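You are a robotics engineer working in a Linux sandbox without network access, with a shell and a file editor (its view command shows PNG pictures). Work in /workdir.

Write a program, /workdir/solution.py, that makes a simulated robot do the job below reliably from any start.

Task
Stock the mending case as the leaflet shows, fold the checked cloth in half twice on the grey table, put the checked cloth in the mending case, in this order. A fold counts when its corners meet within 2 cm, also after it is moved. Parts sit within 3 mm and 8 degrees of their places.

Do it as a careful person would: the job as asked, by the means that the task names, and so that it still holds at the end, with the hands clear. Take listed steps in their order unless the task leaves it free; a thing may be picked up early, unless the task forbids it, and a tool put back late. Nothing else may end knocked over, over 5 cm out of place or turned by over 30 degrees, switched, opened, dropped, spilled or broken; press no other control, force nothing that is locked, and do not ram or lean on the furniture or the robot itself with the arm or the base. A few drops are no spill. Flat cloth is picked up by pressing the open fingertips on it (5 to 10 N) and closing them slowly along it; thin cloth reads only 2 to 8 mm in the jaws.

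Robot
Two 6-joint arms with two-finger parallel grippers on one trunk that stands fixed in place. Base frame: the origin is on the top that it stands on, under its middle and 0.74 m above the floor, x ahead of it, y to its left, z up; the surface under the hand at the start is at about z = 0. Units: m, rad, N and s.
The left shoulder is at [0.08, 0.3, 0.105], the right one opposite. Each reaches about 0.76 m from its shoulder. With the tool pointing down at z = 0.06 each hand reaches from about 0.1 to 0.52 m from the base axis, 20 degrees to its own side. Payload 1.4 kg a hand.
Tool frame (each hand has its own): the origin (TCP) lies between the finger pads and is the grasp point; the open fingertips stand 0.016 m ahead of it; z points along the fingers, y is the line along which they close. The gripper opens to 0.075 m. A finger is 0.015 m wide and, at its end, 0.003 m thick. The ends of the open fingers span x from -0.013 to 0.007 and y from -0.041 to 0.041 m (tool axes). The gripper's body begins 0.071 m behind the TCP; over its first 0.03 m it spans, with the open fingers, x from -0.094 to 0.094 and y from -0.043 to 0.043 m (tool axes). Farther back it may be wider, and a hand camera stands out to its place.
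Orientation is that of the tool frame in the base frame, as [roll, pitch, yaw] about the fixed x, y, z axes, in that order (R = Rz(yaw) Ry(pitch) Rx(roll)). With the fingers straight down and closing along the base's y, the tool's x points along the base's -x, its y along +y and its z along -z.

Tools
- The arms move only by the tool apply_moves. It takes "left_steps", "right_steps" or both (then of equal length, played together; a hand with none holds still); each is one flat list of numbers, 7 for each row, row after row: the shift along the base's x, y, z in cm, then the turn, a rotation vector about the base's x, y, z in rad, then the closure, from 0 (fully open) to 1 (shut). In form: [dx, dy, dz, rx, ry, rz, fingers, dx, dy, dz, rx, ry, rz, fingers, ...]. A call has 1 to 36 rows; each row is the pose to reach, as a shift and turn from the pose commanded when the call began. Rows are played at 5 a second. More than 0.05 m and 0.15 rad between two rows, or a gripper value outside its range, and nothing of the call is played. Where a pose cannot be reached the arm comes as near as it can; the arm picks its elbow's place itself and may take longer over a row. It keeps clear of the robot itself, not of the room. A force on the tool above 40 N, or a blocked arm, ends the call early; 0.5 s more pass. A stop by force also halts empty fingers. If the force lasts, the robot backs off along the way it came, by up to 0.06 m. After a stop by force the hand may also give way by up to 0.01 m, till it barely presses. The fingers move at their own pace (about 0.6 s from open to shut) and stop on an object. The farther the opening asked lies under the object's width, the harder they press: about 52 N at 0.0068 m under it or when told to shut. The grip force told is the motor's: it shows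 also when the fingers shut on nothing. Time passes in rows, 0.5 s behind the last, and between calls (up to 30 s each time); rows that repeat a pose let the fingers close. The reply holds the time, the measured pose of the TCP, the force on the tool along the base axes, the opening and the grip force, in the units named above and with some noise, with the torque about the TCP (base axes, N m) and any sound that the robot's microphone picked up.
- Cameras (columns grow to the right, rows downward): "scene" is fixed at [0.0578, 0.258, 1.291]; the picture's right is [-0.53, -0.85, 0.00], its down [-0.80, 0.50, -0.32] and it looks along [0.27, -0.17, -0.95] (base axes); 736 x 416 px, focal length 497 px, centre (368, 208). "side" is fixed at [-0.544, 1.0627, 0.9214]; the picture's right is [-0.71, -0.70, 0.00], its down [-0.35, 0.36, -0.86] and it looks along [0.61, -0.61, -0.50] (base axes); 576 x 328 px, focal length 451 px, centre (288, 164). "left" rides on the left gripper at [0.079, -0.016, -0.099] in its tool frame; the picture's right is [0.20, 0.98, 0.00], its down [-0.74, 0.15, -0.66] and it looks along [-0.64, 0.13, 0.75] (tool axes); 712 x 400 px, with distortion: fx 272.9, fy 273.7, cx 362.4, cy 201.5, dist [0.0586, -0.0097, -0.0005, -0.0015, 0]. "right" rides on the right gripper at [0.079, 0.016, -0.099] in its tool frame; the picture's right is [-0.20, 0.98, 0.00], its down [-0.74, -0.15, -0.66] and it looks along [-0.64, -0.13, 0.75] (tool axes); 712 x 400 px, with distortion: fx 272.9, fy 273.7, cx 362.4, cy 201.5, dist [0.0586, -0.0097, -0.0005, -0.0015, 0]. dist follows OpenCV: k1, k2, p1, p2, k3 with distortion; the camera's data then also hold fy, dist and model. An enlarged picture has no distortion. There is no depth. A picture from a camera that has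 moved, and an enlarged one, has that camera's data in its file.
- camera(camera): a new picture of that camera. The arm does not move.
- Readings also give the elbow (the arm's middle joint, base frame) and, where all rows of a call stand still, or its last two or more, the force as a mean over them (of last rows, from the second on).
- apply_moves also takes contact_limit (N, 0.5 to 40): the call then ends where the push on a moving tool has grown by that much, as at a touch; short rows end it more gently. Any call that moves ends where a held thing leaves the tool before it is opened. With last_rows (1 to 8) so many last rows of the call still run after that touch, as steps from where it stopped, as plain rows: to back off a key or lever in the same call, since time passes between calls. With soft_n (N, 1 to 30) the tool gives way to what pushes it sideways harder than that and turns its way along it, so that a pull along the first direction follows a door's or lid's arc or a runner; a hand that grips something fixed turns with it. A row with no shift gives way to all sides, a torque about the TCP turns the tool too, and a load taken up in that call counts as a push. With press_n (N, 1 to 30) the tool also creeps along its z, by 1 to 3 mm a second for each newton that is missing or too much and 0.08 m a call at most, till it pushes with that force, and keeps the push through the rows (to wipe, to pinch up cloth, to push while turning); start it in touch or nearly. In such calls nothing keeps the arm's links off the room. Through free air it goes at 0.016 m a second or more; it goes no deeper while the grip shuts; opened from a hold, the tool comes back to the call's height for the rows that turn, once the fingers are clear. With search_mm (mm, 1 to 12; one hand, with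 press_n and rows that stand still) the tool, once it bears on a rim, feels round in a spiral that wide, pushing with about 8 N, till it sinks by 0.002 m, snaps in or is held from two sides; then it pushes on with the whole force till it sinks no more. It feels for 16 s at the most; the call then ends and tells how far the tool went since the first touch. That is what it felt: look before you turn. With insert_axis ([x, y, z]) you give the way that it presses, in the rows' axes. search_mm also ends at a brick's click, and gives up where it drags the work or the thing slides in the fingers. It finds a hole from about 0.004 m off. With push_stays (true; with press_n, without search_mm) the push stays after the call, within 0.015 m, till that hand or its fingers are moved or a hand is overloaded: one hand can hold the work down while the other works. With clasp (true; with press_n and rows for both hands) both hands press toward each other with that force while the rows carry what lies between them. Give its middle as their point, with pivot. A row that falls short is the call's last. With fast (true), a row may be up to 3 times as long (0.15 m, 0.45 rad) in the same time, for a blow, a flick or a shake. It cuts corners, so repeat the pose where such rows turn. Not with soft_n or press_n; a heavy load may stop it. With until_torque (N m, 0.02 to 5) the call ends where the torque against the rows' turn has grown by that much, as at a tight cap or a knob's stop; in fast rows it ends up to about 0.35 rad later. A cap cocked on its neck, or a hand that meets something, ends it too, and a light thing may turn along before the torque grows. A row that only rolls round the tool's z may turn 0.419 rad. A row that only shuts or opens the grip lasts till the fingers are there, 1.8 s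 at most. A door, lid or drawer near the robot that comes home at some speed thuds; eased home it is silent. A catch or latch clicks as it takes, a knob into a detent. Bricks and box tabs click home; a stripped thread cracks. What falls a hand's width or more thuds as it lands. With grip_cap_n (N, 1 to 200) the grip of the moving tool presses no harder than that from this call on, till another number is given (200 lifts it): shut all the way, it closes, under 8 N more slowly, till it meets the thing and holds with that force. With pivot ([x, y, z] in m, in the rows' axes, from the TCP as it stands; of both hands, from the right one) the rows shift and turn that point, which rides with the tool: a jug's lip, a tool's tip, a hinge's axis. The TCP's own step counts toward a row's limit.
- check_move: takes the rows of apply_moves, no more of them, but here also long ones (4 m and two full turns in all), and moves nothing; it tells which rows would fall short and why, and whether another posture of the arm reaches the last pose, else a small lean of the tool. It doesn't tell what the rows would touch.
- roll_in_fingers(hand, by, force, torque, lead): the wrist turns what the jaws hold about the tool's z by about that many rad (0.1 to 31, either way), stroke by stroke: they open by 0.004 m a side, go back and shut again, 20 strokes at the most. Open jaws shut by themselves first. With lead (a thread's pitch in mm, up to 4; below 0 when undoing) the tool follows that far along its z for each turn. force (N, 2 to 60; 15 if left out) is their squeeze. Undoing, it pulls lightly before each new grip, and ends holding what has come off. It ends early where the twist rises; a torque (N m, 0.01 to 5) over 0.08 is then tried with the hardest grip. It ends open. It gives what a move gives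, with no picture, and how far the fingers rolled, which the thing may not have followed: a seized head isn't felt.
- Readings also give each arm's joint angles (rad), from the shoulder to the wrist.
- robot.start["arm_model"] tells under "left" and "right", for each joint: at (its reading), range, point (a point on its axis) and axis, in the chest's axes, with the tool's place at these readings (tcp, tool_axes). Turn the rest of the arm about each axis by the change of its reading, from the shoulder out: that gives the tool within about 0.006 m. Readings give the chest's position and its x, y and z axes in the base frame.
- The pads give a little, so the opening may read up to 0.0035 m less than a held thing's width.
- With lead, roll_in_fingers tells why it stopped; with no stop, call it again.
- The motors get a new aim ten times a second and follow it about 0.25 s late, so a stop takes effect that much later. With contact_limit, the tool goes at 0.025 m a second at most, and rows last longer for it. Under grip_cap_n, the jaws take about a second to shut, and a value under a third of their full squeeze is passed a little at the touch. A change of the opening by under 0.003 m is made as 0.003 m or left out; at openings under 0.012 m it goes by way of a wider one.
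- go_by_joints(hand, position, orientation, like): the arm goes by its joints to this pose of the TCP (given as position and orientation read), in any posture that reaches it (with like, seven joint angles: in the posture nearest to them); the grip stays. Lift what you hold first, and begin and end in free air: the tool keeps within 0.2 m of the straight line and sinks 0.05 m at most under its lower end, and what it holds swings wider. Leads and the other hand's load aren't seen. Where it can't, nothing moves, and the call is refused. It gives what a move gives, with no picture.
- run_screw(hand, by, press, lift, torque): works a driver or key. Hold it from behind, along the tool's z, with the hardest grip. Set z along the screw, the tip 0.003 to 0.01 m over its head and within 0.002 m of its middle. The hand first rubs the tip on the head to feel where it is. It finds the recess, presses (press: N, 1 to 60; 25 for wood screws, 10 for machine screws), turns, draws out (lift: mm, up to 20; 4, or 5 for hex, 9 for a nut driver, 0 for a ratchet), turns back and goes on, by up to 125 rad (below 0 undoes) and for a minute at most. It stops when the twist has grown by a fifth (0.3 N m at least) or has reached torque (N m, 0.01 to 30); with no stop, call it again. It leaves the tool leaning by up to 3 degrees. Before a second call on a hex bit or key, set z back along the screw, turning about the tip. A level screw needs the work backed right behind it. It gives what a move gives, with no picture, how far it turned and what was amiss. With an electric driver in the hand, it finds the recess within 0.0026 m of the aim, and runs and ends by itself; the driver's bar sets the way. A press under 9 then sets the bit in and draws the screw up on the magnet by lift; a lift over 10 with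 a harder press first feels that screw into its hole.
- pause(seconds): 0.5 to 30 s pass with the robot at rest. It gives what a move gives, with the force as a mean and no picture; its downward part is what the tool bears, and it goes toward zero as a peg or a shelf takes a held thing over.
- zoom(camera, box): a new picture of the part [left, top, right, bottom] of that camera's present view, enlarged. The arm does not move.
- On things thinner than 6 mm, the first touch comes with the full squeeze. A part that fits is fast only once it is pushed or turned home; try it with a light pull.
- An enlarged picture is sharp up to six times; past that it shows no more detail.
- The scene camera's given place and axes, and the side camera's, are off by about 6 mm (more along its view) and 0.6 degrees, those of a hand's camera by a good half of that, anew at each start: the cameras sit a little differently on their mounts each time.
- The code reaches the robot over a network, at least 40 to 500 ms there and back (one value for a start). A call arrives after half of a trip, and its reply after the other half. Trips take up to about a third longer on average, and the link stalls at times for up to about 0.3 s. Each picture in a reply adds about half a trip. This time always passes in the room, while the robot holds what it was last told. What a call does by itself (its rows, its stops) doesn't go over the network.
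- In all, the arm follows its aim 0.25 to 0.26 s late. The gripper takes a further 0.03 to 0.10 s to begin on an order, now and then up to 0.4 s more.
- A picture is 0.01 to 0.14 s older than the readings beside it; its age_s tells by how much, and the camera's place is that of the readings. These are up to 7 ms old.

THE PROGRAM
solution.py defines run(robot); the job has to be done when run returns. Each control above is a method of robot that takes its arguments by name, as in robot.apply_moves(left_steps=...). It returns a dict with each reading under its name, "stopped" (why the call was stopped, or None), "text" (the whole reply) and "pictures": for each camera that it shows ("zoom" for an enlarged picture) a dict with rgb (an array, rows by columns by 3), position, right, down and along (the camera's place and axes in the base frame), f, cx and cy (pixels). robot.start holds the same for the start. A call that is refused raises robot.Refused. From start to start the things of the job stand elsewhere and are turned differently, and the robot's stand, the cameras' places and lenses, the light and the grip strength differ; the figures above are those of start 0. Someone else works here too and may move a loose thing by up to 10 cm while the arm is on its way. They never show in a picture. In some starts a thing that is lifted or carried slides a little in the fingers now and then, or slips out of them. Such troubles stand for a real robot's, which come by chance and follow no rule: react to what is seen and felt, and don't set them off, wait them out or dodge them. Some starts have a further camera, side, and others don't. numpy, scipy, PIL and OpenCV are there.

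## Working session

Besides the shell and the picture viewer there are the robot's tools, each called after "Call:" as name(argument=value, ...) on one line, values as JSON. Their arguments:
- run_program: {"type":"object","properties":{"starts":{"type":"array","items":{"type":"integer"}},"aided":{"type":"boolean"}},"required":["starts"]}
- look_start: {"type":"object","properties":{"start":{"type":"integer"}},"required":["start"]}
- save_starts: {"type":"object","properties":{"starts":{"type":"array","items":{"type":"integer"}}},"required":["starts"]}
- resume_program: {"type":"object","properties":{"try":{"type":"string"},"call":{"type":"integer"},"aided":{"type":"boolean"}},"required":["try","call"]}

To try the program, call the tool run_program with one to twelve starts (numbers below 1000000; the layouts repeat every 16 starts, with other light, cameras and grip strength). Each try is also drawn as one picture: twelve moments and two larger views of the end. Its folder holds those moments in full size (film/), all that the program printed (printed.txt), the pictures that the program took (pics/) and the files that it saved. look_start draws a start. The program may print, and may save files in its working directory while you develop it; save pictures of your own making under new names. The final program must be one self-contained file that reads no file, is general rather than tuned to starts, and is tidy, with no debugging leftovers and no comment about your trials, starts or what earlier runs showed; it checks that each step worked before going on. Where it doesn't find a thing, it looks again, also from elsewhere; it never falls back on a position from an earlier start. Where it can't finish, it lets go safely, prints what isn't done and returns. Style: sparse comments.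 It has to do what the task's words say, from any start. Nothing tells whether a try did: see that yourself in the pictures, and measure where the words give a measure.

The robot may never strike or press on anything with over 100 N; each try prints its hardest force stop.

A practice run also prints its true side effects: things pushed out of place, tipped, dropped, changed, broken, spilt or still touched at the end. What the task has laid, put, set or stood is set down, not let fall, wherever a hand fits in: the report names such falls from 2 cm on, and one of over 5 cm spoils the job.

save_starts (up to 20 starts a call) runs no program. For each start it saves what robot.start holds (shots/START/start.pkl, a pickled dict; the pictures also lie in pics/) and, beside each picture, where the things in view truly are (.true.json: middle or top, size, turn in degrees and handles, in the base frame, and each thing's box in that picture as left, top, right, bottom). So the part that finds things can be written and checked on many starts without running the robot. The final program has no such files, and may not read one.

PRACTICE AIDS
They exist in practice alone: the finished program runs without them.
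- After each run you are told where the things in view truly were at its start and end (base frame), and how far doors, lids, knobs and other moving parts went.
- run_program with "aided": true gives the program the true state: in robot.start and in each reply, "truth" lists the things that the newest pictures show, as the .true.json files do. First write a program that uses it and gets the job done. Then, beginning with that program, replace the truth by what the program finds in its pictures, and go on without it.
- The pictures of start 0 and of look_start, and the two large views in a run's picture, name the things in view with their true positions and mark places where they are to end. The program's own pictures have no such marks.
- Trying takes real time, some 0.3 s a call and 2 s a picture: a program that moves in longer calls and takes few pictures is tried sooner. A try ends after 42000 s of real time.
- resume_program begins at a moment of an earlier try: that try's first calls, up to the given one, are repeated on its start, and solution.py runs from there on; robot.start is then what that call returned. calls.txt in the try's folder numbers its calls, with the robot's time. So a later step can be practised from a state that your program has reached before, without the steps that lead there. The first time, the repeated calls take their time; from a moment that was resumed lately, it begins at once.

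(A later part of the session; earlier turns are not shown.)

```bash
cd /workdir && cat > t183.py <<'E'
from devlib import *
import re,os
out=[]
for name in sorted(os.listdir('runs')):
    if not re.match(sys.argv[1],name) or not os.path.exists(f'runs/{name}/log.txt'): continue
    T_=open(f'runs/{name}/log.txt').read()
    if 'STATE fold2' not in T_ or 'STATE ready2' not in T_: continue
    T_=T_[:T_.index('STATE fold2')]
    i=T_.rindex('STATE ready2'); t=T_[i:]
    w=re.findall(r'NOTE width (\S+)',t)
    if len(w)!=1 or T_.count('STATE ready2')>1 or len(re.findall('GAP',t))!=1: continue
    post=re.findall(r'cloth sheet .*\| (.*) \| max (\d+) (\S+)',T_)[-1]
    def P(tag,k=0):
        L=re.findall(rf'now {tag} (.*)',t)
        return np.array([[float(x) for x in w.split(',')] for w in L[k].replace('|','').split()]) if L else None
    p=P('pressed')
    if p is None or P('pull') is None: continue
    b=unit(flat(p[0]+p[3]-p[1]-p[2])); a=np.cross(Z,b)
    H=[float(x) for x in re.findall(r'NOTE heading (\S+)',t)] or [np.nan]
    st=[P(k) for k in ('pressed','shut','lift','high','low','pull','down')]
    sk=[(q[4]-q[5])@b for q in st]; sp=[(q[4]-q[5])@a for q in st]
    ly=lambda q:(q[1]+q[2])/2
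    lat=[(q[5]-ly(q))@a for q in st]
    out.append((name.replace('_start','/'),float(w[0]),*sk,*sp,*lat,100*(H[0]-heading(b)),100*(H[-1]-heading(b)),float(post[2])*1000,int(post[1])))
K='pr sh li hi lo pu do'.split()
names=['w']+['k'+k for k in K]+['s'+k for k in K]+['l'+k for k in K]+'h0 h1 topz M'.split()
A=np.array([o[1:] for o in out],float)
if len(sys.argv)>2:
  print(' '*8,*['%4s'%n for n in names])
  for o in sorted(out,key=lambda o:o[-2]): print('%-8s'%o[0],*['%4.0f'%x for x in o[1:]])
r=A[:,-2]>=29; ok=A[:,-1]<20
print(len(A),r.sum())
for n,c in zip(names,A.T):
  m=np.isfinite(c); print('%-5s ridge %.1f flat %.1f sd %.1f corr %.2f | okcorr %.2f'%(n,c[r&m].mean(),c[~r&m].mean(),c[m].std(),np.corrcoef(c[m],r[m])[0,1],np.corrcoef(c[m],ok[m])[0,1]))
E
python3 t183.py '19[25]' 1 2>&1 | head -24;  python3 t183.py '18[4-9]|19[0-25]'
```

```text
            w  kpr  ksh  kli  khi  klo  kpu  kdo  spr  ssh  sli  shi  slo  spu  sdo  lpr  lsh  lli  lhi  llo  lpu  ldo   h0   h1 topz    M
192/409   150   -7   -8   -7    2    3  -16  -14  114  108  105  108  108  106  106   30   32   36   44   45   49   34   15   27   18   15
192/408   145   -6   -5   -6    2   -1   -5   -3  109  103  102  105  104  108  105   35   37   39   41   42   32   33    3    6   19   12
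195/414   148   -5   -5   -6    1   -1    0    2  116  111  106  110  109  111  110   31   32   36   31   32   28   28   -2   -1   19   14
192/403   147   -4   -5   -6    0    1   -9   -6  113  109  105  107  107  108  105   33   32   34   43   44   36   38   10   21   20   12
195/6     148   -1   -2   -2   -1   -1   -5   -2  111  107  104  107  105  107  106   33   34   37   33   35   33   31    4   10   20   15
192/0     152   -5   -2   -1    1   -2   -3    0  113  108  104  108  105  106  106   29   30   33   30   36   32   33    1    7   21   17
192/412   144   -9  -10   -5    1   -3   -8   -9  110  107  103  105  103  103  102   36   35   36   37   39   30   35    5    1   21   19
192/13    147   -6   -4   -4   -0   -0  -12   -9  111  105  103  105  104  104  103   32   32   33   43   45   37   39   11   19   22   14
192/6     149   -4   -0   -1   -0   -0   -3   -2  111  105  103  105  104  105  104   33   32   35   36   38   31   32    3    4   22   15
195/0     154   -5   -3   -4    1    1   -4   -2  122  118  114  117  116  119  116   27   26   28   23   28   28   34    0    7   22   15
195/412   145   -3   -5   -4    4   -0   -2   -4  115  112  108  108  107  109  104   30   32   34   35   39   30   35    1    3   22   21
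195/406   148   -3   -1   -1    3    3    8    9  114  109  106  109  108  110  109   29   30   33   25   28   27   33   -8   -4   23   11
195/13    147   -5  -10   -4   -1   -2  -17  -19  114  111  105  108  108  107  107   34   35   37   49   50   34   39   15   15   28   21
195/405   147   -2   -0   -3    3    2   -1   -2  111  105  100  107  106  107  107   28   28   34   28   31   29   32    0   -1   31   25
192/414   154  -12   -8  -11   -1   -1   -7   -5  115  111  104  107  107  110  107   30   29   30   25   25   25   32    6   17   38   11
195/400   155   -9   -9   -9    1   -4    2   -1  120  115  109  112  111  112  110   24   25   27   22   23   34   35   -3    2   40   17
195/2     150  -14  -12  -13   -2   -0  -16  -13  116  109  105  110  107  106  106   33   31   31   27   30   46   43   15   30   42   30
195/401   150   -6   -3   -5    1   -0  -16  -11  114  109  105  107  106  107  105   33   33   33   41   43   42   39   15   39   42   21
192/404   154  -13  -13  -13   -3   -2  -14  -15  118  115  107  112  112  112  111   32   30   33   27   29   38   33   12   13   45   19
19 6
w     ridge 151.6 flat 148.0 sd 3.2 corr 0.52 | okcorr 0.27
kpr   ridge -9.2 flat -4.8 sd 3.5 corr -0.59 | okcorr -0.05
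ksh   ridge -7.6 flat -4.6 sd 3.8 corr -0.36 | okcorr 0.09
72 20
w     ridge 154.1 flat 150.9 sd 4.0 corr 0.35 | okcorr 0.08
kpr   ridge -9.7 flat -7.6 sd 3.3 corr -0.29 | okcorr -0.04
ksh   ridge -8.3 flat -7.0 sd 3.9 corr -0.15 | okcorr -0.16
kli   ridge -8.1 flat -6.4 sd 3.1 corr -0.25 | okcorr -0.19
khi   ridge 0.4 flat 0.7 sd 1.6 corr -0.06 | okcorr -0.11
klo   ridge -0.3 flat -0.1 sd 1.5 corr -0.09 | okcorr -0.04
kpu   ridge -0.8 flat -3.3 sd 5.6 corr 0.20 | okcorr 0.06
kdo   ridge -2.2 flat -3.0 sd 4.8 corr 0.07 | okcorr 0.10
spr   ridge 115.6 flat 114.5 sd 2.9 corr 0.18 | okcorr -0.00
ssh   ridge 109.8 flat 109.6 sd 3.5 corr 0.02 | okcorr 0.24
sli   ridge 104.9 flat 105.6 sd 2.8 corr -0.11 | okcorr 0.20
shi   ridge 108.2 flat 108.3 sd 3.1 corr -0.02 | okcorr 0.22
slo   ridge 107.7 flat 107.7 sd 3.1 corr -0.00 | okcorr 0.24
spu   ridge 108.2 flat 108.5 sd 3.4 corr -0.04 | okcorr 0.20
sdo   ridge 107.4 flat 106.5 sd 3.1 corr 0.12 | okcorr 0.20
lpr   ridge 29.2 flat 30.8 sd 2.5 corr -0.27 | okcorr 0.06
lsh   ridge 28.8 flat 31.8 sd 3.4 corr -0.40 | okcorr -0.01
lli   ridge 29.7 flat 34.4 sd 3.7 corr -0.56 | okcorr 0.12
lhi   ridge 24.4 flat 36.7 sd 10.3 corr -0.53 | okcorr 0.01
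llo   ridge 25.6 flat 38.2 sd 10.4 corr -0.54 | okcorr 0.01
lpu   ridge 33.0 flat 32.0 sd 5.2 corr 0.09 | okcorr -0.09
ldo   ridge 35.1 flat 35.3 sd 3.4 corr -0.02 | okcorr -0.07
h0    ridge 7.4 flat 4.5 sd 6.7 corr 0.21 | okcorr -0.34
h1    ridge 16.6 flat 8.8 sd 11.4 corr 0.32 | okcorr -0.31
topz  ridge 38.0 flat 21.1 sd 8.2 corr 0.93 | okcorr -0.27
M     ridge 20.3 flat 16.1 sd 4.9 corr 0.38 | okcorr -0.78
```

```bash
cd /workdir && cat > t184.py <<'E'
from devlib import *
import re,os,pickle
out=[]
def get(l):
    m=re.findall(r'@\S+ 3:(\S+) 2:(\S+) 1:(\S+) \| max (\d+)',l)
    d=np.array([[0,0,0]]+[[float(x) for x in w.split(',')] for w in m[-1][:3]]); return d-d[2:].mean(0)
for name in sorted(os.listdir('runs')):
    if not re.match(sys.argv[1],name) or not os.path.exists(f'runs/{name}/log.txt'): continue
    T_=open(f'runs/{name}/log.txt').read()
    if 'STATE fold2' not in T_ or 'STATE ready2' not in T_: continue
    T_=T_[:T_.index('STATE fold2')]
    i=T_.rindex('STATE ready2'); t=T_[i:]
    w=re.findall(r'NOTE width (\S+)',t)
    if len(w)!=1 or T_.count('STATE ready2')>1 or len(re.findall('GAP',t))!=1: continue
    post=re.findall(r'cloth sheet .*\| (.*) \| max (\d+) (\S+)',T_)[-1]
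    try: d=get(re.findall(r'cloth .*max.*',T_)[-1])
    except Exception: continue
    def P(tag,k=0):
        L=re.findall(rf'now {tag} (.*)',t)
        return np.array([[float(x) for x in w.split(',')] for w in L[k].replace('|','').split()]) if L else None
    p=P('pressed')
    if p is None or P('pull') is None or P('low') is None: continue
    b=unit(flat(p[0]+p[3]-p[1]-p[2])); a=np.cross(Z,b); F=np.array([b,a,Z]).T
    H=[float(x) for x in re.findall(r'NOTE heading (\S+)',t)] or [np.nan]
    st={k:P(k)@F for k in ('pressed','shut','lift','high','low','pull','down') if P(k) is not None}
    asd=re.findall(r'NOTE aside (\S+) (\S+)',t)
    R=re.findall(r'roll (\S+) (\S+) landing (\S+)',t)
    base=re.findall(r'LANDING = .35, (\S+)',open(f'runs/{name}/solution.py').read())
    fb=float(R[-1][2])-float(base[0].strip(','))*1000 if R and base and int(name[:3])>=186 else np.nan
    g=[float(x) for x in re.findall(r'GAP (\S+) (\S+)',t)[0]]
    out.append(dict(name=name.replace('_start','/'),w=float(w[0]),st=st,d=d@F,h0=H[0]-heading(b),h1=H[-1]-heading(b),top=float(post[2])*1000,fb=fb,g=g,axerr=heading(b)-float(asd[-1][1]) if asd else np.nan,aside=float(asd[-1][0]) if asd else np.nan))
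pickle.dump(out,open('v/f2.pkl','wb')); print(len(out))
E
python3 t184.py '179|18[0-9]|19[0-25]'
cat > t185.py <<'E'
import pickle,numpy as np
D=[d for d in pickle.load(open('v/f2.pkl','rb')) if int(d['name'][:3])>=int(__import__('sys').argv[1])]
ly=lambda q:(q[1]+q[2])/2
Fe=dict(w=lambda d:d['w'],llo=lambda d:(d['st']['low'][5]-ly(d['st']['low']))[1],lli=lambda d:(d['st']['lift'][5]-ly(d['st']['lift']))[1],xlo=lambda d:(d['st']['low'][5]-ly(d['st']['low']))[0],h0=lambda d:100*d['h0'],h1=lambda d:100*d['h1'],gR=lambda d:d['g'][1],gL=lambda d:d['g'][0],fb=lambda d:d['fb'],
 kpr=lambda d:(d['st']['pressed'][4]-d['st']['pressed'][5])[0],kdo=lambda d:(d['st']['down'][4]-d['st']['down'][5])[0],axerr=lambda d:100*d['axerr'],aside=lambda d:max(d['aside'],0),top=lambda d:d['top'],
 tipx=lambda d:(d['st']['down'][5]-ly(d['st']['down']))[0],tipy=lambda d:(d['st']['down'][5]-ly(d['st']['down']))[1],
 o3y=lambda d:(d['st']['pressed'][0]-d['st']['pressed'][3])[1],in0=lambda d:(d['st']['pressed'][5]-d['st']['pressed'][0])[1],in3=lambda d:(d['st']['pressed'][5]-d['st']['pressed'][3])[1])
Y=np.array([d['d'][:2,:2].ravel() for d in D]); print(len(D),'mean',Y.mean(0).round(1),'sd',Y.std(0).round(1))
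r=np.array([d['top']>=29 for d in D]); print('ridge',Y[r].mean(0).round(1),Y[r].std(0).round(1),'flat',Y[~r].mean(0).round(1),Y[~r].std(0).round(1))
print('       c0x   c0y   c3x   c3y ridge')
for k,f in Fe.items():
    x=np.array([f(d) for d in D]); m=np.isfinite(x)
    print('%-5s'%k,*['%5.2f'%np.corrcoef(x[m],y[m])[0,1] for y in [*Y.T,r]],' mean %.1f sd %.1f'%(x[m].mean(),x[m].std()))
E
python3 t185.py 184; python3 t185.py 179
```

```text
114
72 mean [ 1.4  2.3 -5.4 -1. ] sd [7.4 6.2 6.7 4.8]
ridge [ 1.5  7.3 -8.5  1.5] [11.1  6.5  7.8  3.9] flat [ 1.4  0.3 -4.1 -2. ] [5.3 4.9 5.8 4.8]
       c0x   c0y   c3x   c3y ridge
w     -0.14  0.20 -0.17  0.27  0.35  mean 151.8 sd 4.0
llo    0.17 -0.24  0.23 -0.15 -0.54  mean 34.7 sd 10.4
lli    0.07 -0.31  0.20 -0.22 -0.56  mean 33.1 sd 3.7
xlo   -0.00 -0.37  0.03 -0.21 -0.35  mean 125.4 sd 7.1
h0    -0.01  0.33 -0.24 -0.09  0.21  mean 5.4 sd 6.7
h1    -0.22  0.54 -0.27  0.14  0.32  mean 11.3 sd 11.4
gR    -0.21  0.36  0.14  0.08  0.20  mean 2.5 sd 0.4
gL    -0.09  0.05 -0.16  0.22 -0.00  mean 2.8 sd 0.8
fb    -0.06 -0.27 -0.27 -0.15 -0.10  mean 0.6 sd 5.6
kpr   -0.05 -0.03  0.18 -0.11 -0.29  mean -8.2 sd 3.3
kdo   -0.22  0.07 -0.03  0.19  0.07  mean -2.8 sd 4.8
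axerr  0.07  0.05 -0.05  0.09  0.18  mean 0.7 sd 0.8
aside   nan   nan   nan   nan   nan  mean 0.0 sd 0.0
top   -0.02  0.50 -0.30  0.31  0.93  mean 25.8 sd 8.2
tipx   0.10  0.18  0.18  0.14  0.33  mean 20.0 sd 7.2
tipy   0.08  0.29 -0.03  0.32 -0.02  mean 35.2 sd 3.4
o3y   -0.14 -0.01 -0.05 -0.30 -0.25  mean -0.3 sd 3.6
in0    0.20 -0.28  0.16 -0.16 -0.11  mean 30.5 sd 2.0
in3   -0.02 -0.15  0.04 -0.36 -0.29  mean 30.2 sd 3.8
114 mean [ 0.4  2.5 -6.  -0.5] sd [8.3 6.1 7.9 4.6]
ridge [ 0.7  6.4 -9.7  1.4] [11.   7.1 10.3  4.2] flat [ 0.3  0.8 -4.4 -1.2] [6.8 4.7 6.  4.5]
       c0x   c0y   c3x   c3y ridge
w     -0.20  0.23 -0.24  0.31  0.29  mean 152.0 sd 4.2
llo   -0.07 -0.07 -0.07 -0.09 -0.15  mean 37.4 sd 14.5
lli    0.14 -0.30  0.13 -0.24 -0.42  mean 33.1 sd 3.8
xlo    0.18 -0.29  0.28 -0.20 -0.36  mean 123.2 sd 8.8
h0    -0.01  0.33 -0.24 -0.09  0.21  mean 5.4 sd 6.7
h1    -0.22  0.54 -0.27  0.14  0.32  mean 11.3 sd 11.4
gR    -0.33  0.36 -0.12  0.11  0.21  mean 2.6 sd 0.4
gL    -0.05  0.04 -0.17  0.17  0.07  mean 2.8 sd 0.7
fb    -0.06 -0.27 -0.27 -0.15 -0.10  mean 0.6 sd 5.6
kpr   -0.37  0.07 -0.01 -0.09 -0.26  mean -7.4 sd 4.7
kdo    0.00  0.02  0.08  0.17 -0.02  mean -1.5 sd 7.5
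axerr  0.07  0.05 -0.05  0.09  0.18  mean 0.7 sd 0.8
aside   nan   nan   nan   nan   nan  mean 0.0 sd 0.0
top   -0.01  0.40 -0.28  0.25  0.88  mean 25.8 sd 7.4
tipx   0.14  0.11  0.15  0.13  0.25  mean 20.1 sd 6.4
tipy   0.10  0.24 -0.09  0.27  0.04  mean 34.9 sd 3.9
o3y   -0.03 -0.01  0.15 -0.29 -0.26  mean -0.5 sd 3.4
in0    0.27 -0.25  0.13 -0.12 -0.01  mean 30.5 sd 2.1
in3    0.12 -0.15  0.21 -0.33 -0.25  mean 30.0 sd 3.6
numpy/lib/_function_base_impl.py:3065: RuntimeWarning: invalid value encountered in divide
  c /= stddev[:, None]
numpy/lib/_function_base_impl.py:3066: RuntimeWarning: invalid value encountered in divide
  c /= stddev[None, :]
numpy/lib/_function_base_impl.py:3065: RuntimeWarning: invalid value encountered in divide
  c /= stddev[:, None]
numpy/lib/_function_base_impl.py:3066: RuntimeWarning: invalid value encountered in divide
  c /= stddev[None, :]
```

```bash
cd /workdir && cat rb.py; echo ----; cat bx.py; echo ----; cat x/c20.py; echo ----; grep -n "def save_state" -A28 x/*.py src/*.py devlib.py dev*.py 2>/dev/null | cut -d- -f3- | head -70; ./lg 195_start2 | sed -n '/STATE ready2/,/now lift/p' | cut -c1-150
```

```text
"""rb.py GLOB TAG main.py...: build with all matching states embedded; resume() picks by arm position"""
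import sys,glob,subprocess,base64,zlib,re
fs=sorted(sum([glob.glob(f'runs/{g}/state_{sys.argv[2]}.pkl') for g in sys.argv[1].split(',')],[]))
open('x/_st.py','w').write('import base64,zlib\nSTATES=[zlib.decompress(base64.b64decode(s)) for s in '+repr([base64.b64encode(zlib.compress(open(f,'rb').read())) for f in fs])+']\n')
for f in fs:
    d=f.rsplit('/',1)[0]; tag=f.split('state_')[1][:-4]; log=open(d+'/log.txt').read()
    off=int(open(d+'/calls.txt').read().strip().split('\n')[-1].split()[0])-int(re.findall(r'^(\d+) \d+s',log,re.M)[-1])
    print(f"{d[5:]}:{tag}:{int(re.findall(r'(\d+) \d+s +STATE '+tag+chr(10),log)[-1])+off}",end=' ',flush=True)
subprocess.run(['python3','build.py','x/_st.py']+sys.argv[3:])
----
"""bx.py main.py... : build with start ids and saved calibrations"""
import sys,glob,pickle,subprocess,base64,zlib
ids={}
for f in glob.glob('shots/*/start.pkl'):
    p=pickle.load(open(f,'rb'))['pictures']['scene']; ids[round(p['f']+1000*p['position'][0]+777*p['position'][2],2)]=int(f.split('/')[1])
rigs={int(f.split('/')[1][:-4]):base64.b64encode(zlib.compress(open(f,'rb').read())) for f in glob.glob('rigs/*.pkl')}
open('x/_ids.py','w').write(f'''import base64,zlib
IDS={ids!r}
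RIGS={rigs!r}
def start_id(robot):
    p=robot.start['pictures']['scene']; return IDS.get(round(p['f']+1000*p['position'][0]+777*p['position'][2],2))
def ready(robot):
    n=start_id(robot)
    if n in RIGS:
        rig=load_state(zlib.decompress(base64.b64decode(RIGS[n]))); rig.robot=robot; rig.reading=robot.start
        for a in rig.arms: a.take_reading(); a.aim=a.read_pose; a.opening=OPEN; a.retake_aim()
    else:
        rig=Rig(robot); learn_room(rig); save_state(rig,rig,'rig')
    return n,rig
''')
subprocess.run(['python3','build.py','x/_ids.py']+sys.argv[1:])
----

def run(robot):
  try:
    n,rig=ready(robot); T.update(VAR.get(n,{})); dev('VAR',VAR.get(n))
    T.update(now=1,room=1); virtual_parts(rig); f=Folder(rig)
    [setattr(SecondFold,k,v) for k,v in T.items() if k.isupper()]; [setattr(FirstFold,k[2:],v) for k,v in T.items() if k[:2]=='f_']
    f.persist(f.fold_twice)
    if 'fake' in T:
        room=rig.room; motion=f.tray@planar(np.array(T['fake']))@inverse(f.tray)
        for p in room.parts: p.foot=apply(motion,p.foot)
        dev('FAKE',place(room.case)); room.case=motion@room.case
        old=Folder.watch_case; count=[0]
        def watch(s):
            count[0]+=1
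            if count[0]>=T['when']: old(s)
        Folder.watch_case=watch
    T.get("stow") and f.persist(f.stow); dev('END',place(rig.room.case))
  except Exception as e: dev('CRASH',repr(e),[(x.name,x.lineno) for x in traceback.extract_tb(e.__traceback__)])
----
src/dev_hooks.py:30:def save_state(obj, rig, tag):
    robot, rig.robot = rig.robot, None
    def plain(o, memo={}):
        return o
    class P(pickle.Pickler):
        def persistent_id(self, o):
            return o.__name__ if isinstance(o, type) and globals().get(o.__name__) is o and o.__module__ == Rig.__module__ else None
    with open(f'state_{tag}.pkl', 'wb') as f: P(f).dump(obj)
    rig.robot = robot; dev('STATE', tag)
def load_state(data):
    import io
    class U(pickle.Unpickler):
        def persistent_load(self, name): return globals()[name]
    return U(io.BytesIO(data)).load()
def resume(robot):
    robot.start = {**robot.start, **robot.pause(seconds=.5)} if 'left_position' not in robot.start else robot.start
    st = min(map(load_state, globals().get('STATES') or [STATE]), key=lambda s: sum(norm(np.array(getattr(s, 'rig', s).reading[k]) - robot.start[k]) for k in ('left_position', 'right_position')) + .01 * abs(getattr(s, 'rig', s).reading['clock'] - robot.start['clock'])); rig = getattr(st, 'rig', st); rig.robot = robot; rig.call('pause', seconds=.5)
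    for a in rig.arms:
        a.opening = a.gap if a.read('finger_force') < 3 else 0
        if norm(place(a.aim) - place(a.read_pose)) > .012: a.retake_aim()
    return st, rig
def dev_cloth(tag):
    for c in D['truth']:
        if c['name'] == 'checked cloth':
            C = np.array(c['own_corners']) * 1000; d = np.sort(norm(C[:, None] - C)[np.triu_indices(4, 1)]); d = d[d < 120]
            show = lambda v: ','.join(str(int(round(x))) for x in v)
            if len(d) == 2:
                text = ' '.join(f'{i}{j}:{show(C[j, :2] - C[i, :2])} z{show(C[[i, j], 2])}' for i in range(4) for j in range(i + 1, 4) if norm(C[i] - C[j]) < 120)
            elif len(d) == 6: text = f'@{show(C[:, :2].mean(0))} ' + ' '.join(f'{i}:{show(C[i] - C[0])}' for i in (3, 2, 1))
128 200s STATE ready2
139 217s corner l see_corners
140 217s corner r see_corners 0:-4,-2,1 3:-17,-10,1
140 217s NOTE width 149.6
144 226s now pressed 465,-39,1 133,-71,1 128,-74,2 453,-46,1 | 430,104,0 454,-10,4
148 227s now loaded 465,-39,1 133,-71,1 128,-74,2 453,-45,1 | 427,103,-0 451,-10,4
150 231s now shut 442,-24,11 138,-66,1 133,-69,2 449,-39,21 | 415,98,1 437,-9,4
153 235s GAP 3.1 2.2
155 237s NOTE behind 0.0
156 237s now checked 440,-29,33 139,-66,1 134,-69,2 440,-41,49 | 415,96,35 435,-7,35
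159 239s NOTE aside -24.2 0.0777
160 239s now lift 439,-29,70 153,-63,1 148,-66,2 438,-40,87 | 412,96,74 434,-7,72
```

```bash
cd /workdir && cat t174.py | head -30; ls runs/195_start2/pics | wc -l; ls runs/195_start2 | head -30; sed -n 1,29p src/dev_hooks.py | cut -c1-200
```

```text
"""left camera at the pinch, sorted by the height of the finished fold"""
import sys,re,os
from devlib import *
who,cam,k,box=sys.argv[2].split(':'); W=int(sys.argv[3]); cells=[]
for name in sorted(os.listdir('runs')):
    if not re.match(sys.argv[1],name): continue
    T_=open(f'runs/{name}/log.txt').read()
    if 'STATE fold2' not in T_: continue
    post=re.findall(r'cloth sheet .*\| (.*) \| max (\d+) (\S+)',T_[:T_.index('STATE fold2')])[-1]
    V=runviews(name); n0=int(re.findall(r'(\d+) \d+s +STATE ready2',T_)[-1])
    L=[v for v in V if v['n']>=n0 and who in v['who'] and v['camera'][0]==cam]
    if len(L)<=int(k): continue
    im=cv2.imread(L[int(k)]['file']); x,y,sx,sy=map(float,box.split(',')); h,w=im.shape[:2]; im=im[int(y*h):int((y+sy)*h),int(x*w):int((x+sx)*w)]
    H=int(W*sy*9/16/sx); im=cv2.resize(im,(W,H),interpolation=cv2.INTER_CUBIC)
    im=np.clip(im*(190/np.percentile(im,97)),0,255).astype(np.uint8)
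    lay=int(name.split('start')[1])%16
    cv2.putText(im,f"{name.replace('_start','/')} {'N' if lay in (0,5,6,12,14,15) else 'f'} z{float(post[2])*1000:.0f} M{post[1]}",(3,12),0,.42,(0,255,255),1); cells.append((float(post[2]),im))
cells=[c[1] for c in sorted(cells,key=lambda c:c[0])]
n=1800//W
while len(cells)%n: cells.append(cells[0]*0)
cv2.imwrite('v/a.png',np.vstack([np.hstack(cells[i:i+n]) for i in range(0,len(cells),n)]))
202
calls.txt
film
film.png
log.txt
pics
printed.txt
solution.py
state_fold1.pkl
state_fold2.pkl
state_ready1.pkl
state_ready2.pkl
views.pkl


import pickle, time, sys, traceback
np.set_printoptions(precision=4, suppress=True, linewidth=250)
D = dict(n=0, clock=0, truth=[], log=None, views=None, nv=0, all={})
def dev(*a, level=1):
    if D['log'] is None: D['log'] = open('log.txt', 'w')
    def f(x):
        if isinstance(x, (np.ndarray, float, np.floating)): return np.round(np.asarray(x, float), 1 if np.nanmax(np.abs(x), initial=0) > 3.2 else 4)
        return x
    if level <= 2: print(f"{D['n']} {D['clock']:.0f}s", ' ' * (level - 1) * 3, *map(f, a), file=D['log'], flush=True)
def keep(view, camera):
    if D['views'] is None: D['views'] = open('views.pkl', 'wb')
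    rig = camera.rig; arm = getattr(rig, camera.name) if camera.name != 'scene' else None
    who = [f.name for f in traceback.extract_stack()[-7:-2] if f.name not in ('look', 'take')]
    view.number = D['nv']; D['nv'] += 1
    pickle.dump(dict(n=D['n'], camera=camera.name, focal=view.focal, centre=view.centre, frame=view.frame, cast=view.cast, screens=view.screens, truth=D['truth'], who=who,
                     case=rig.room.case, table=rig.room.table, leaflet=rig.room.leaflet, tool=arm and arm.tool, mount=arm and arm.mount, gap=arm and arm.gap, read=arm and arm.read_joints(),
                     held=arm and arm.held and (arm.held.name, arm.held.foot, arm.held.axis), parts=[(p.name, p.foot, p.axis, p.known) for p in rig.room.parts]), D['views']); D['views'].flush()
    dev('view', view.number, camera.name, who[-1], level=2)
def note_call(rig, control, arguments, reply):
    D['n'] += 1; D['clock'] = reply.get('clock', D['clock'])
    if control in ('zoom', 'camera'): D['truth'] = reply.get('truth', []); rig.room.case is not None and true_corners(rig)
    if control == 'apply_moves':
        extra = [l for l in reply['text'].split('\n') if not l.startswith(('left_', 'right_', 'clock', 'chest', 'truth')) and 'joints allow' not in l]
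        opts = {k: v for k, v in arguments.items() if 'steps' not in k}
        for h in ('left', 'right'):
            if h + '_steps' in arguments:
                dev('move', h[0], len(arguments[h + '_steps']) // 7, opts or '', place(getattr(rig, h).tool) * 1000, 'F', reply[h + '_contact_force'], 'gap', reply[h + '_finger_gap'], reply[h + '_fing
```

```bash
cd /workdir && cat > t186.py <<'E'
import sys,re,os
from devlib import *
rows=[]
for key in sys.argv[1:]:
    name=key.replace('/','_start'); T_=open(f'runs/{name}/log.txt').read()
    V=runviews(name); n0=int((re.findall(r'(\d+) \d+s +now shut',T_) or [0])[-1])
    L=[v for v in V if v['n']>=n0 and v['camera']!='scene' and 'dev_look' in v['who']]
    l=[v for v in L if v['camera']=='left'][-3:]; r=[v for v in L if v['camera']=='right'][-3:]
    l=[v for v in L if v['camera']=='left' and 'make' in v['who'] and 'take_up' not in v['who']][:3]; r=[v for v in L if v['camera']=='right' and 'make' in v['who'] and 'take_up' not in v['who']][:3]
    row=[]
    for v in l[:2]+r[:2]:
        im=cv2.resize(cv2.imread(v['file']),(480,270),interpolation=cv2.INTER_AREA); im=np.clip(im*(190/np.percentile(im,97)),0,255).astype(np.uint8)
        cv2.putText(im,f"{key} {v['camera']} {v['n']}",(3,12),0,.42,(0,255,255),1); row.append(im)
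    rows.append(np.hstack(row))
cv2.imwrite('v/a.png',np.vstack(rows))
E
python3 t186.py 195/2 195/401 195/414 195/6
```

```text
(no output)
```

View /workdir/v/a.png

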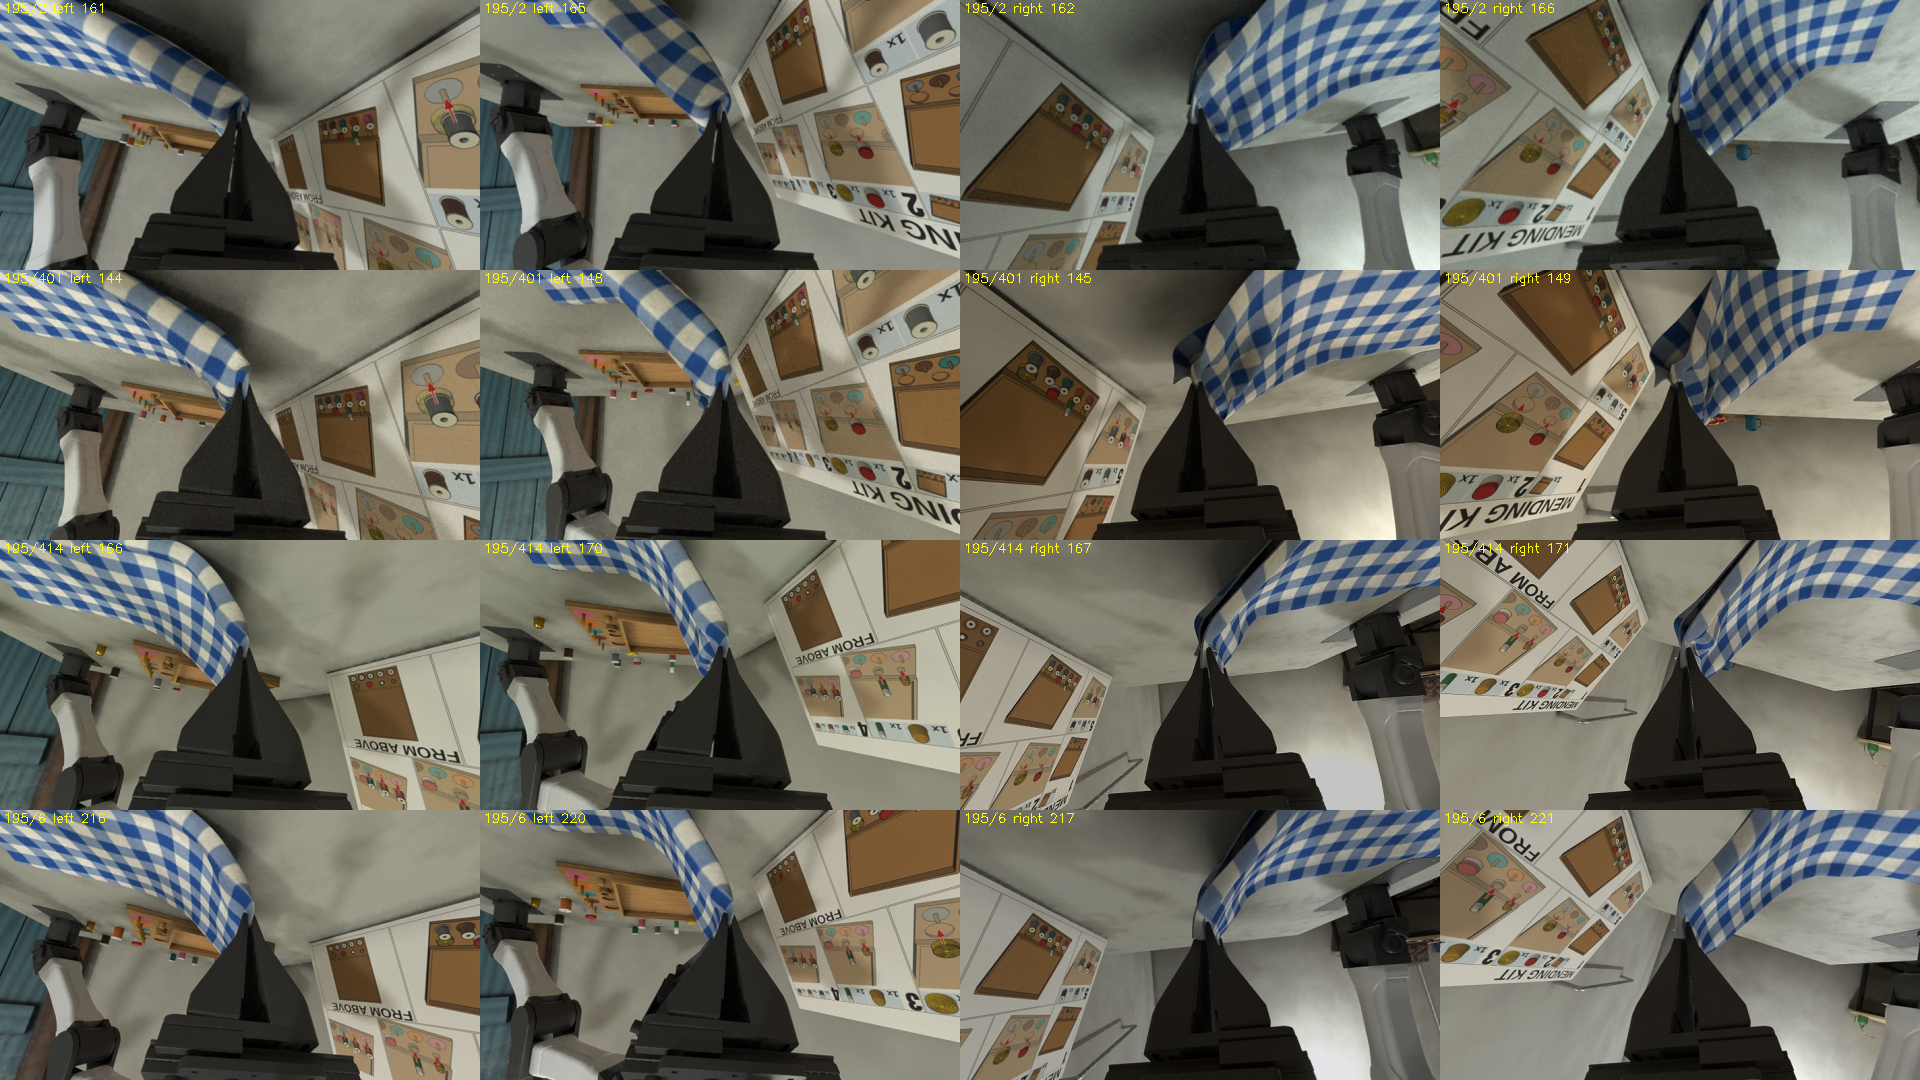

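```bash
cd /workdir && sed -n '152,156p' runs/195_start2/calls.txt | cut -c1-200; tail -1 runs/195_start2/calls.txt | cut -c1-100; tail -1 runs/195_start2/log.txt; grep -n "def retake_aim" -A14 src/5_robot.py; grep -n "def carry" -A22 src/5_robot.py; grep -n "def dev_look\|def dev_now" -A5 src/dev_hooks.py | cut -c1-220; grep -n "def squeeze" -A14 src/7_cloth.py
```

```text
152 231.4 s zoom
153 235.1 s apply_moves
154 236.7 s apply_moves
155 236.8 s zoom
156 236.9 s camera
232 319.5 s zoom
232 319s  END [ 0.222 -0.37   0.   ]
257:    def retake_aim(self):
258-        """Command the present pose anew: pressing and stops leave the commanded one uncertain."""
259-        self.aim = self.read_pose
260-        with suppress(Trouble):
261-            self.rig.call('go_by_joints', hand=self.side, position=self.read('position').tolist(),
262-                          orientation=self.read('orientation').tolist(), like=self.read('joint angles').tolist())
263-            self.halted = False
264-
265-    def viewpoints(self, target, distances, count=400, margin=.02):
266-        """Free tool poses from which the camera has the target in front of the fingers."""
267-        draw = self.rig.random.uniform
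268-        yaw = heading(self.outward(target)) + draw(-1.9, 1.9, count) * draw(.2, 1, count)
269-        tilts = rot(draw(-.4, .4, (count, 3)) * [1, 1, 0])
270-        matrices = tilts @ hand_down(yaw, draw(-.35, .35, count))
271-        sight = place(self.mount) + np.outer(draw(*distances, count), self.mount[:3, :3] @ unit(Z - .33 * Y))
403:    def carry(self, ways, step=.012, opening=None):
404-        """Move the hands in step through their lists of poses."""
405-        rows = {arm: [arm.goal] for arm in ways}
406-        for stops in zip(*ways.values()):
407-            count = max(len(line(rows[arm][-1], stop, step, .07)) for arm, stop in zip(ways, stops))
408-            for arm, stop in zip(ways, stops):
409-                rows[arm] += line(rows[arm][-1], stop, 1, PI, count)
410-        self.play({arm: (arm.leaning(tools[1:] + tools[-1:]), opening) for arm, tools in rows.items()})
411-
412-    def take_places(self, tools, opening):
413-        """Bring the hands to their poses. One that finds the other in its way goes last."""
414-        for arm in tools:
415-            arm.set_opening(opening)
416-        for arm in [arm for arm in tools if not arm.gets_to(*arm.leaning([tools[arm]]))]:
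417-            arm.travel(*arm.leaning([tools[arm]]))
418-
419-    def stand_aside(self, points, postures=RESTS):
420-        for arm in self.arms:
421-            with suppress(Trouble):
422-                arm.stand_aside(points, postures)
423-
424-    def look(self, points=None, covers=()):
425-        """A view from the scene camera with the robot and the covers masked out."""
74:def dev_now(rig, tag):
75-    if T.get('now'): rig.call('camera', camera='scene'); C = true_corners(rig); dev('now', tag, *[f'{x[0]:.0f},{x[1]:.0f},{x[2]:.0f}' for x in C * 1000], '|', *[f'{x[0]:.0f},{x[1]:.0f},{x[2]:.0f}' for a in rig.arms fo
76-def dev_room(arm, tools):
77-    if not T.get('room'): return
78-    j = backward(arm.root, np.array(tools)); hand = np.vstack([finger_balls(arm.gap), HAND_BALLS * arm.mirror]); sets = (*LINK_BALLS, hand)
79-    pts = np.concatenate([apply(f, b[:, :3]) for f, b in zip(links(arm.root, j), sets)], 1)
--
84:def dev_look(arms):
85-    if T.get('look'): [arm.look() for arm in arms]
86-def dev_drop(st):
87-    arm = st.arm; name = arm.held.name
88-    if name not in T.get('drop', {}): return
89-    share = T['drop'].pop(name); x, y, top, bottom = SEATS[name]
137:def squeeze(rig, poses, opening, shut=.001, cap=200):
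138-    """Shut the fingers slowly while the hands take the poses given for each opening."""
139-    openings = np.r_[np.linspace(opening, .012, 10)[1:], np.full(8, shut)]
140-    for _ in range(4):
141-        try:
142-            return rig.play({arm: ([posed(max(each, .01)) for each in openings], openings)
143-                             for arm, posed in poses.items()}, grip_cap_n=cap)
144-        except Stopped as stop:
145-            # Cloth that gives way between the fingers is reported as a lost hold.
146-            if 'left the tool' not in str(stop):
147-                raise
148-            openings = openings[openings <= max(shut, *(arm.gap for arm in poses))]
149-
150-
151-class Fold:
```

```bash
cd /workdir && cat > rb2.py <<'E'
"""rb2.py RUN/START,... REGEX main.py...: resume at the first log line after ready2 that matches"""
import sys,subprocess,base64,zlib,re
S={}
for key in sys.argv[1].split(','):
    d='runs/'+key.replace('/','_start'); log=open(d+'/log.txt').read(); log=log[log.rindex('STATE ready2'):]
    n=int(re.search(r'(\d+) \d+s +'+sys.argv[2],log)[1]); clock=float(open(d+'/calls.txt').read().split('\n')[n-1].split()[1])
    S[clock]=(key,base64.b64encode(zlib.compress(open(d+'/state_ready2.pkl','rb').read()))); print(key,n,clock)
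open('x/_st.py','w').write(f'''import base64,zlib
MOMENTS={S!r}
def moment(robot):
    global STATES
    key,s=MOMENTS[min(MOMENTS,key=lambda c:abs(c-robot.start['clock']))]; STATES=[zlib.decompress(base64.b64decode(s))]
    f,rig=resume(robot); T.update(now=1,look=1); dev('KEY',key)
    fold=SecondFold(rig,f.sheet); fold.within_reach()
    for a in rig.arms:
        a.opening=.001; fold.corners[a]=fold.corners[a]+flat(tip(a.tool)-tip(fold.tool(a,.031,.012)))
    return f,rig,fold
''')
subprocess.run(['python3','build.py','x/_st.py']+sys.argv[3:])
E
cat > x/c40.py <<'E'

def run(robot):
  try:
    f,rig,fold=moment(robot); L,R=rig.arms
    def way(l,r=None,splay=0,out=0):
        s,i=fold.splays[L],fold.insets[L]; fold.splays[L]+=splay; fold.insets[L]-=out
        w={L:[fold.tool(L,*x) for x in l],R:[fold.tool(R,*x) for x in r or l]}; fold.splays[L],fold.insets[L]=s,i
        return w
    up=[(.03,.014),(.03,.035),(.035,.07)]; peel=[(.033,.014),(.048,.035),(.085,.07)]
    for name,w in dict(peel=way(peel),base=way(up),splay=way(up,splay=-.35),right=way([(.03,.014),(.03,.014),(.035,.06)],[(.03,.03),(.04,.06),(.055,.095)]),
                   tilt=way([(*x,.5) for x in peel]),more=way(up,splay=.25),left=way([(.03,.03),(.04,.06),(.055,.08)],[(.03,.014),(.03,.014),(.035,.06)]),strong=way([(.045,.014),(.075,.03),(.11,.07)])).items():
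        rig.carry(w); dev_now(rig,name); L.look()
        rig.carry({a:w[a][-2::-1]+[fold.tool(a,.027,.012)] for a in w})
    dev_now(rig,'end'); L.look()
  except Exception as e: dev('CRASH',repr(e),[(x.name,x.lineno) for x in traceback.extract_tb(e.__traceback__)])
E
python3 rb2.py 195/2,195/401,195/400,192/414,192/404,195/405 GAP x/c40.py
```

```text
2799 lines
195/2 153 235.1
195/401 136 202.2
195/400 159 294.7
192/414 162 266.4
192/404 136 237.0
195/405 189 295.1
```

Call:
resume_program(try="195_start2", call=153, aided=true)

```text
start 2: the program ran to its end; ended at 285 s after 37 calls; force stops 0; side effects: pressing cloth is still touched; picture: runs/196_start2/film.png
truly, at the start (base frame, m): cotton spool middle [0.306, -0.59, 0.017], turned 42.0 degrees; cotton spool middle [0.118, -0.582, 0.017], turned -128.0 degrees; cotton spool middle [0.396, -0.587, 0.017], turned -150.0 degrees; cotton spool middle [-0.015, -0.398, 0.017], turned 23.0 degrees; cotton spool middle [0.114, -0.524, 0.017], turned 66.0 degrees; pin pot middle [0.403, -0.642, 0.013], turned 72.0 degrees; thimble middle [0.24, -0.616, 0.011], turned 137.0 degrees; needle tube middle [0.537, -0.478, 0.031], turned -17.0 degrees; tape measure middle [0.127, -0.659, 0.008], turned 171.0 degrees; checked cloth middle [0.277, -0.04, 0.001], its own corners [[0.059, 0.07, 0.002], [0.166, -0.246, 0.001], [0.483, -0.146, 0.001], [0.377, 0.17, 0.001]], 100% lying open; grey table top [0.298, -0.17, 0.0], turned -90.0 degrees; mending case top [0.391, -0.392, 0.005], turned -90.0 degrees; mending case middle [0.348, -0.392, 0.017], turned -90.0 degrees; mending kit leaflet middle [0.613, -0.023, 0.143], turned -88.0 degrees
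truly, at the end (base frame, m): cotton spool middle [0.306, -0.59, 0.017], turned 42.0 degrees; cotton spool middle [0.118, -0.582, 0.017], turned -128.0 degrees; cotton spool middle [0.396, -0.587, 0.017], turned -150.0 degrees; cotton spool middle [-0.015, -0.398, 0.017], turned 23.0 degrees; cotton spool middle [0.114, -0.524, 0.017], turned 66.0 degrees; pin pot middle [0.403, -0.642, 0.013], turned 72.0 degrees; thimble middle [0.24, -0.616, 0.011], turned 137.0 degrees; needle tube middle [0.537, -0.478, 0.031], turned -17.0 degrees; tape measure middle [0.127, -0.659, 0.008], turned 171.0 degrees; checked cloth middle [0.292, 0.004, 0.004], its own corners [[0.437, -0.053, 0.01], [0.145, -0.085, 0.001], [0.14, -0.089, 0.002], [0.44, -0.062, 0.035]], 49% lying open; grey table top [0.298, -0.17, 0.0], turned -90.0 degrees; mending case top [0.391, -0.392, 0.005], turned -90.0 degrees; mending kit leaflet middle [0.613, -0.023, 0.143], turned -88.0 degrees; mending case middle [0.348, -0.392, 0.017], turned -90.0 degrees
```

Call:
resume_program(try="195_start401", call=136, aided=true)

```text
start 401: the program ran to its end; ended at 251 s after 37 calls; force stops 0; side effects: pressing cloth is still touched; picture: runs/197_start401/film.png
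truly, at the start (base frame, m): cotton spool middle [0.13, -0.549, 0.017], turned 121.0 degrees; cotton spool middle [0.202, -0.575, 0.017], turned -163.0 degrees; cotton spool middle [0.37, -0.457, 0.017], turned -91.0 degrees; cotton spool middle [0.022, -0.419, 0.017], turned 75.0 degrees; cotton spool middle [0.473, -0.537, 0.017], turned 107.0 degrees; pin pot middle [0.28, -0.479, 0.013], turned 41.0 degrees; thimble middle [0.557, -0.437, 0.011], turned 62.0 degrees; needle tube middle [0.431, -0.588, 0.031], turned 64.0 degrees; tape measure middle [0.617, -0.387, 0.008], turned 70.0 degrees; checked cloth middle [0.334, 0.078, 0.001], its own corners [[0.124, 0.201, 0.002], [0.21, -0.121, 0.001], [0.533, -0.041, 0.001], [0.446, 0.281, 0.001]], 100% lying open; grey table top [0.298, -0.07, 0.0], turned -90.0 degrees; mending case top [0.391, -0.292, 0.005], turned -90.0 degrees; mending case middle [0.348, -0.292, 0.017], turned -90.0 degrees; mending kit leaflet middle [0.614, 0.014, 0.143], turned -91.0 degrees
truly, at the end (base frame, m): cotton spool middle [0.13, -0.549, 0.017], turned 121.0 degrees; cotton spool middle [0.202, -0.575, 0.017], turned -163.0 degrees; cotton spool middle [0.37, -0.457, 0.017], turned -91.0 degrees; cotton spool middle [0.022, -0.419, 0.017], turned 75.0 degrees; cotton spool middle [0.473, -0.537, 0.017], turned 107.0 degrees; pin pot middle [0.28, -0.479, 0.013], turned 41.0 degrees; thimble middle [0.557, -0.437, 0.011], turned 62.0 degrees; needle tube middle [0.431, -0.588, 0.031], turned 64.0 degrees; tape measure middle [0.617, -0.387, 0.008], turned 70.0 degrees; checked cloth middle [0.301, 0.073, 0.006], its own corners [[0.445, 0.007, 0.023], [0.15, -0.011, 0.001], [0.147, -0.013, 0.002], [0.434, 0.01, 0.024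]], 47% lying open; grey table top [0.298, -0.07, 0.0], turned -90.0 degrees; mending case top [0.391, -0.292, 0.005], turned -90.0 degrees; mending kit leaflet middle [0.614, 0.014, 0.143], turned -91.0 degrees; mending case middle [0.348, -0.292, 0.017], turned -90.0 degrees
```

```bash
cd /workdir; ls runs | tail -3; cat > t187.py <<'E'
"""t187.py RUNREGEX [cam] [n]: hand pictures labelled with the preceding 'now' tag"""
import sys,re,os
from devlib import *
cam=(sys.argv[2:] or ['left'])[0]; N=int((sys.argv[3:] or [9])[0]); cells=[]
for name in sorted(os.listdir('runs')):
    if not re.match(sys.argv[1],name): continue
    T_=open(f'runs/{name}/log.txt').read(); tags=[(int(n),t) for n,t in re.findall(r'(\d+) \d+s +now (\S+)',T_)]
    for v in runviews(name):
        if v['camera']!=cam: continue
        im=cv2.imread(v['file']); h,w=im.shape[:2]; im=im[:int(.6*h),:int(.6*w)] if cam=='left' else im[:int(.6*h),int(.4*w):]
        W=1800//N; im=cv2.resize(im,(W,W*9//16),interpolation=cv2.INTER_AREA); im=np.clip(im*(190/np.percentile(im,97)),0,255).astype(np.uint8)
        cv2.putText(im,f"{name[:3]} {([t for n,t in tags if n<=v['n']] or [''])[-1]}",(3,W*9//16-5),0,.45,(0,255,255),1); cells.append(im)
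    while len(cells)%N: cells.append(cells[0]*0)
cv2.imwrite('v/a.png',np.vstack([np.hstack(cells[i:i+N]) for i in range(0,len(cells),N)]))
E
for r in $(ls runs | tail -2); do ./lg $r | cut -c1-130; done; python3 t187.py '19[67]' left 5
```

```text
195_start6
196_start2
197_start401
3 238s KEY 195/2
5 241s now peel 394,-30,71 139,-66,1 133,-70,2 399,-39,85 | 366,90,72 388,-9,72
9 246s now base 439,-29,62 149,-64,1 144,-68,2 438,-40,79 | 412,97,63 435,-8,64
13 250s now splay 438,-34,54 152,-63,1 146,-67,2 437,-45,75 | 412,98,64 434,-12,60
17 256s now right 422,-31,85 150,-62,1 145,-66,2 422,-42,103 | 413,98,55 417,-9,88
21 263s now tilt 392,-32,72 150,-62,1 144,-66,2 385,-43,87 | 365,90,73 389,-9,72
25 270s now more 440,-30,59 151,-62,1 145,-66,2 439,-41,79 | 410,97,63 436,-10,63
29 276s now left 437,-27,49 152,-63,1 147,-66,2 436,-39,70 | 393,93,75 432,-6,55
33 281s now strong 366,-35,67 148,-63,1 142,-66,2 373,-41,85 | 341,87,73 363,-12,71
36 284s now end 443,-28,10 152,-64,1 147,-68,2 446,-37,35 | 417,97,17 441,-6,19
3 205s KEY 195/401
5 208s now peel 388,10,76 133,-14,1 130,-16,2 380,4,73 | 372,128,73 378,29,69
9 212s now base 439,4,65 142,-14,1 139,-16,2 426,2,65 | 416,131,64 424,25,62
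13 218s now splay 440,3,68 149,-13,1 146,-16,2 428,-1,67 | 422,132,66 426,24,64
17 223s now right 413,12,92 147,-13,1 144,-15,2 405,5,88 | 417,129,56 403,29,85
21 230s now tilt 381,10,78 147,-13,1 144,-16,2 376,3,72 | 371,128,73 375,28,68
25 237s now more 446,2,63 151,-14,1 147,-16,2 433,2,67 | 419,132,66 429,27,63
29 242s now left 440,7,55 152,-14,1 149,-16,2 428,7,56 | 401,128,78 426,30,53
33 248s now strong 365,5,78 151,-14,1 148,-17,2 359,3,74 | 349,128,73 355,28,70
36 251s now end 446,1,23 151,-14,1 148,-16,2 435,5,24 | 427,131,17 433,28,20
```

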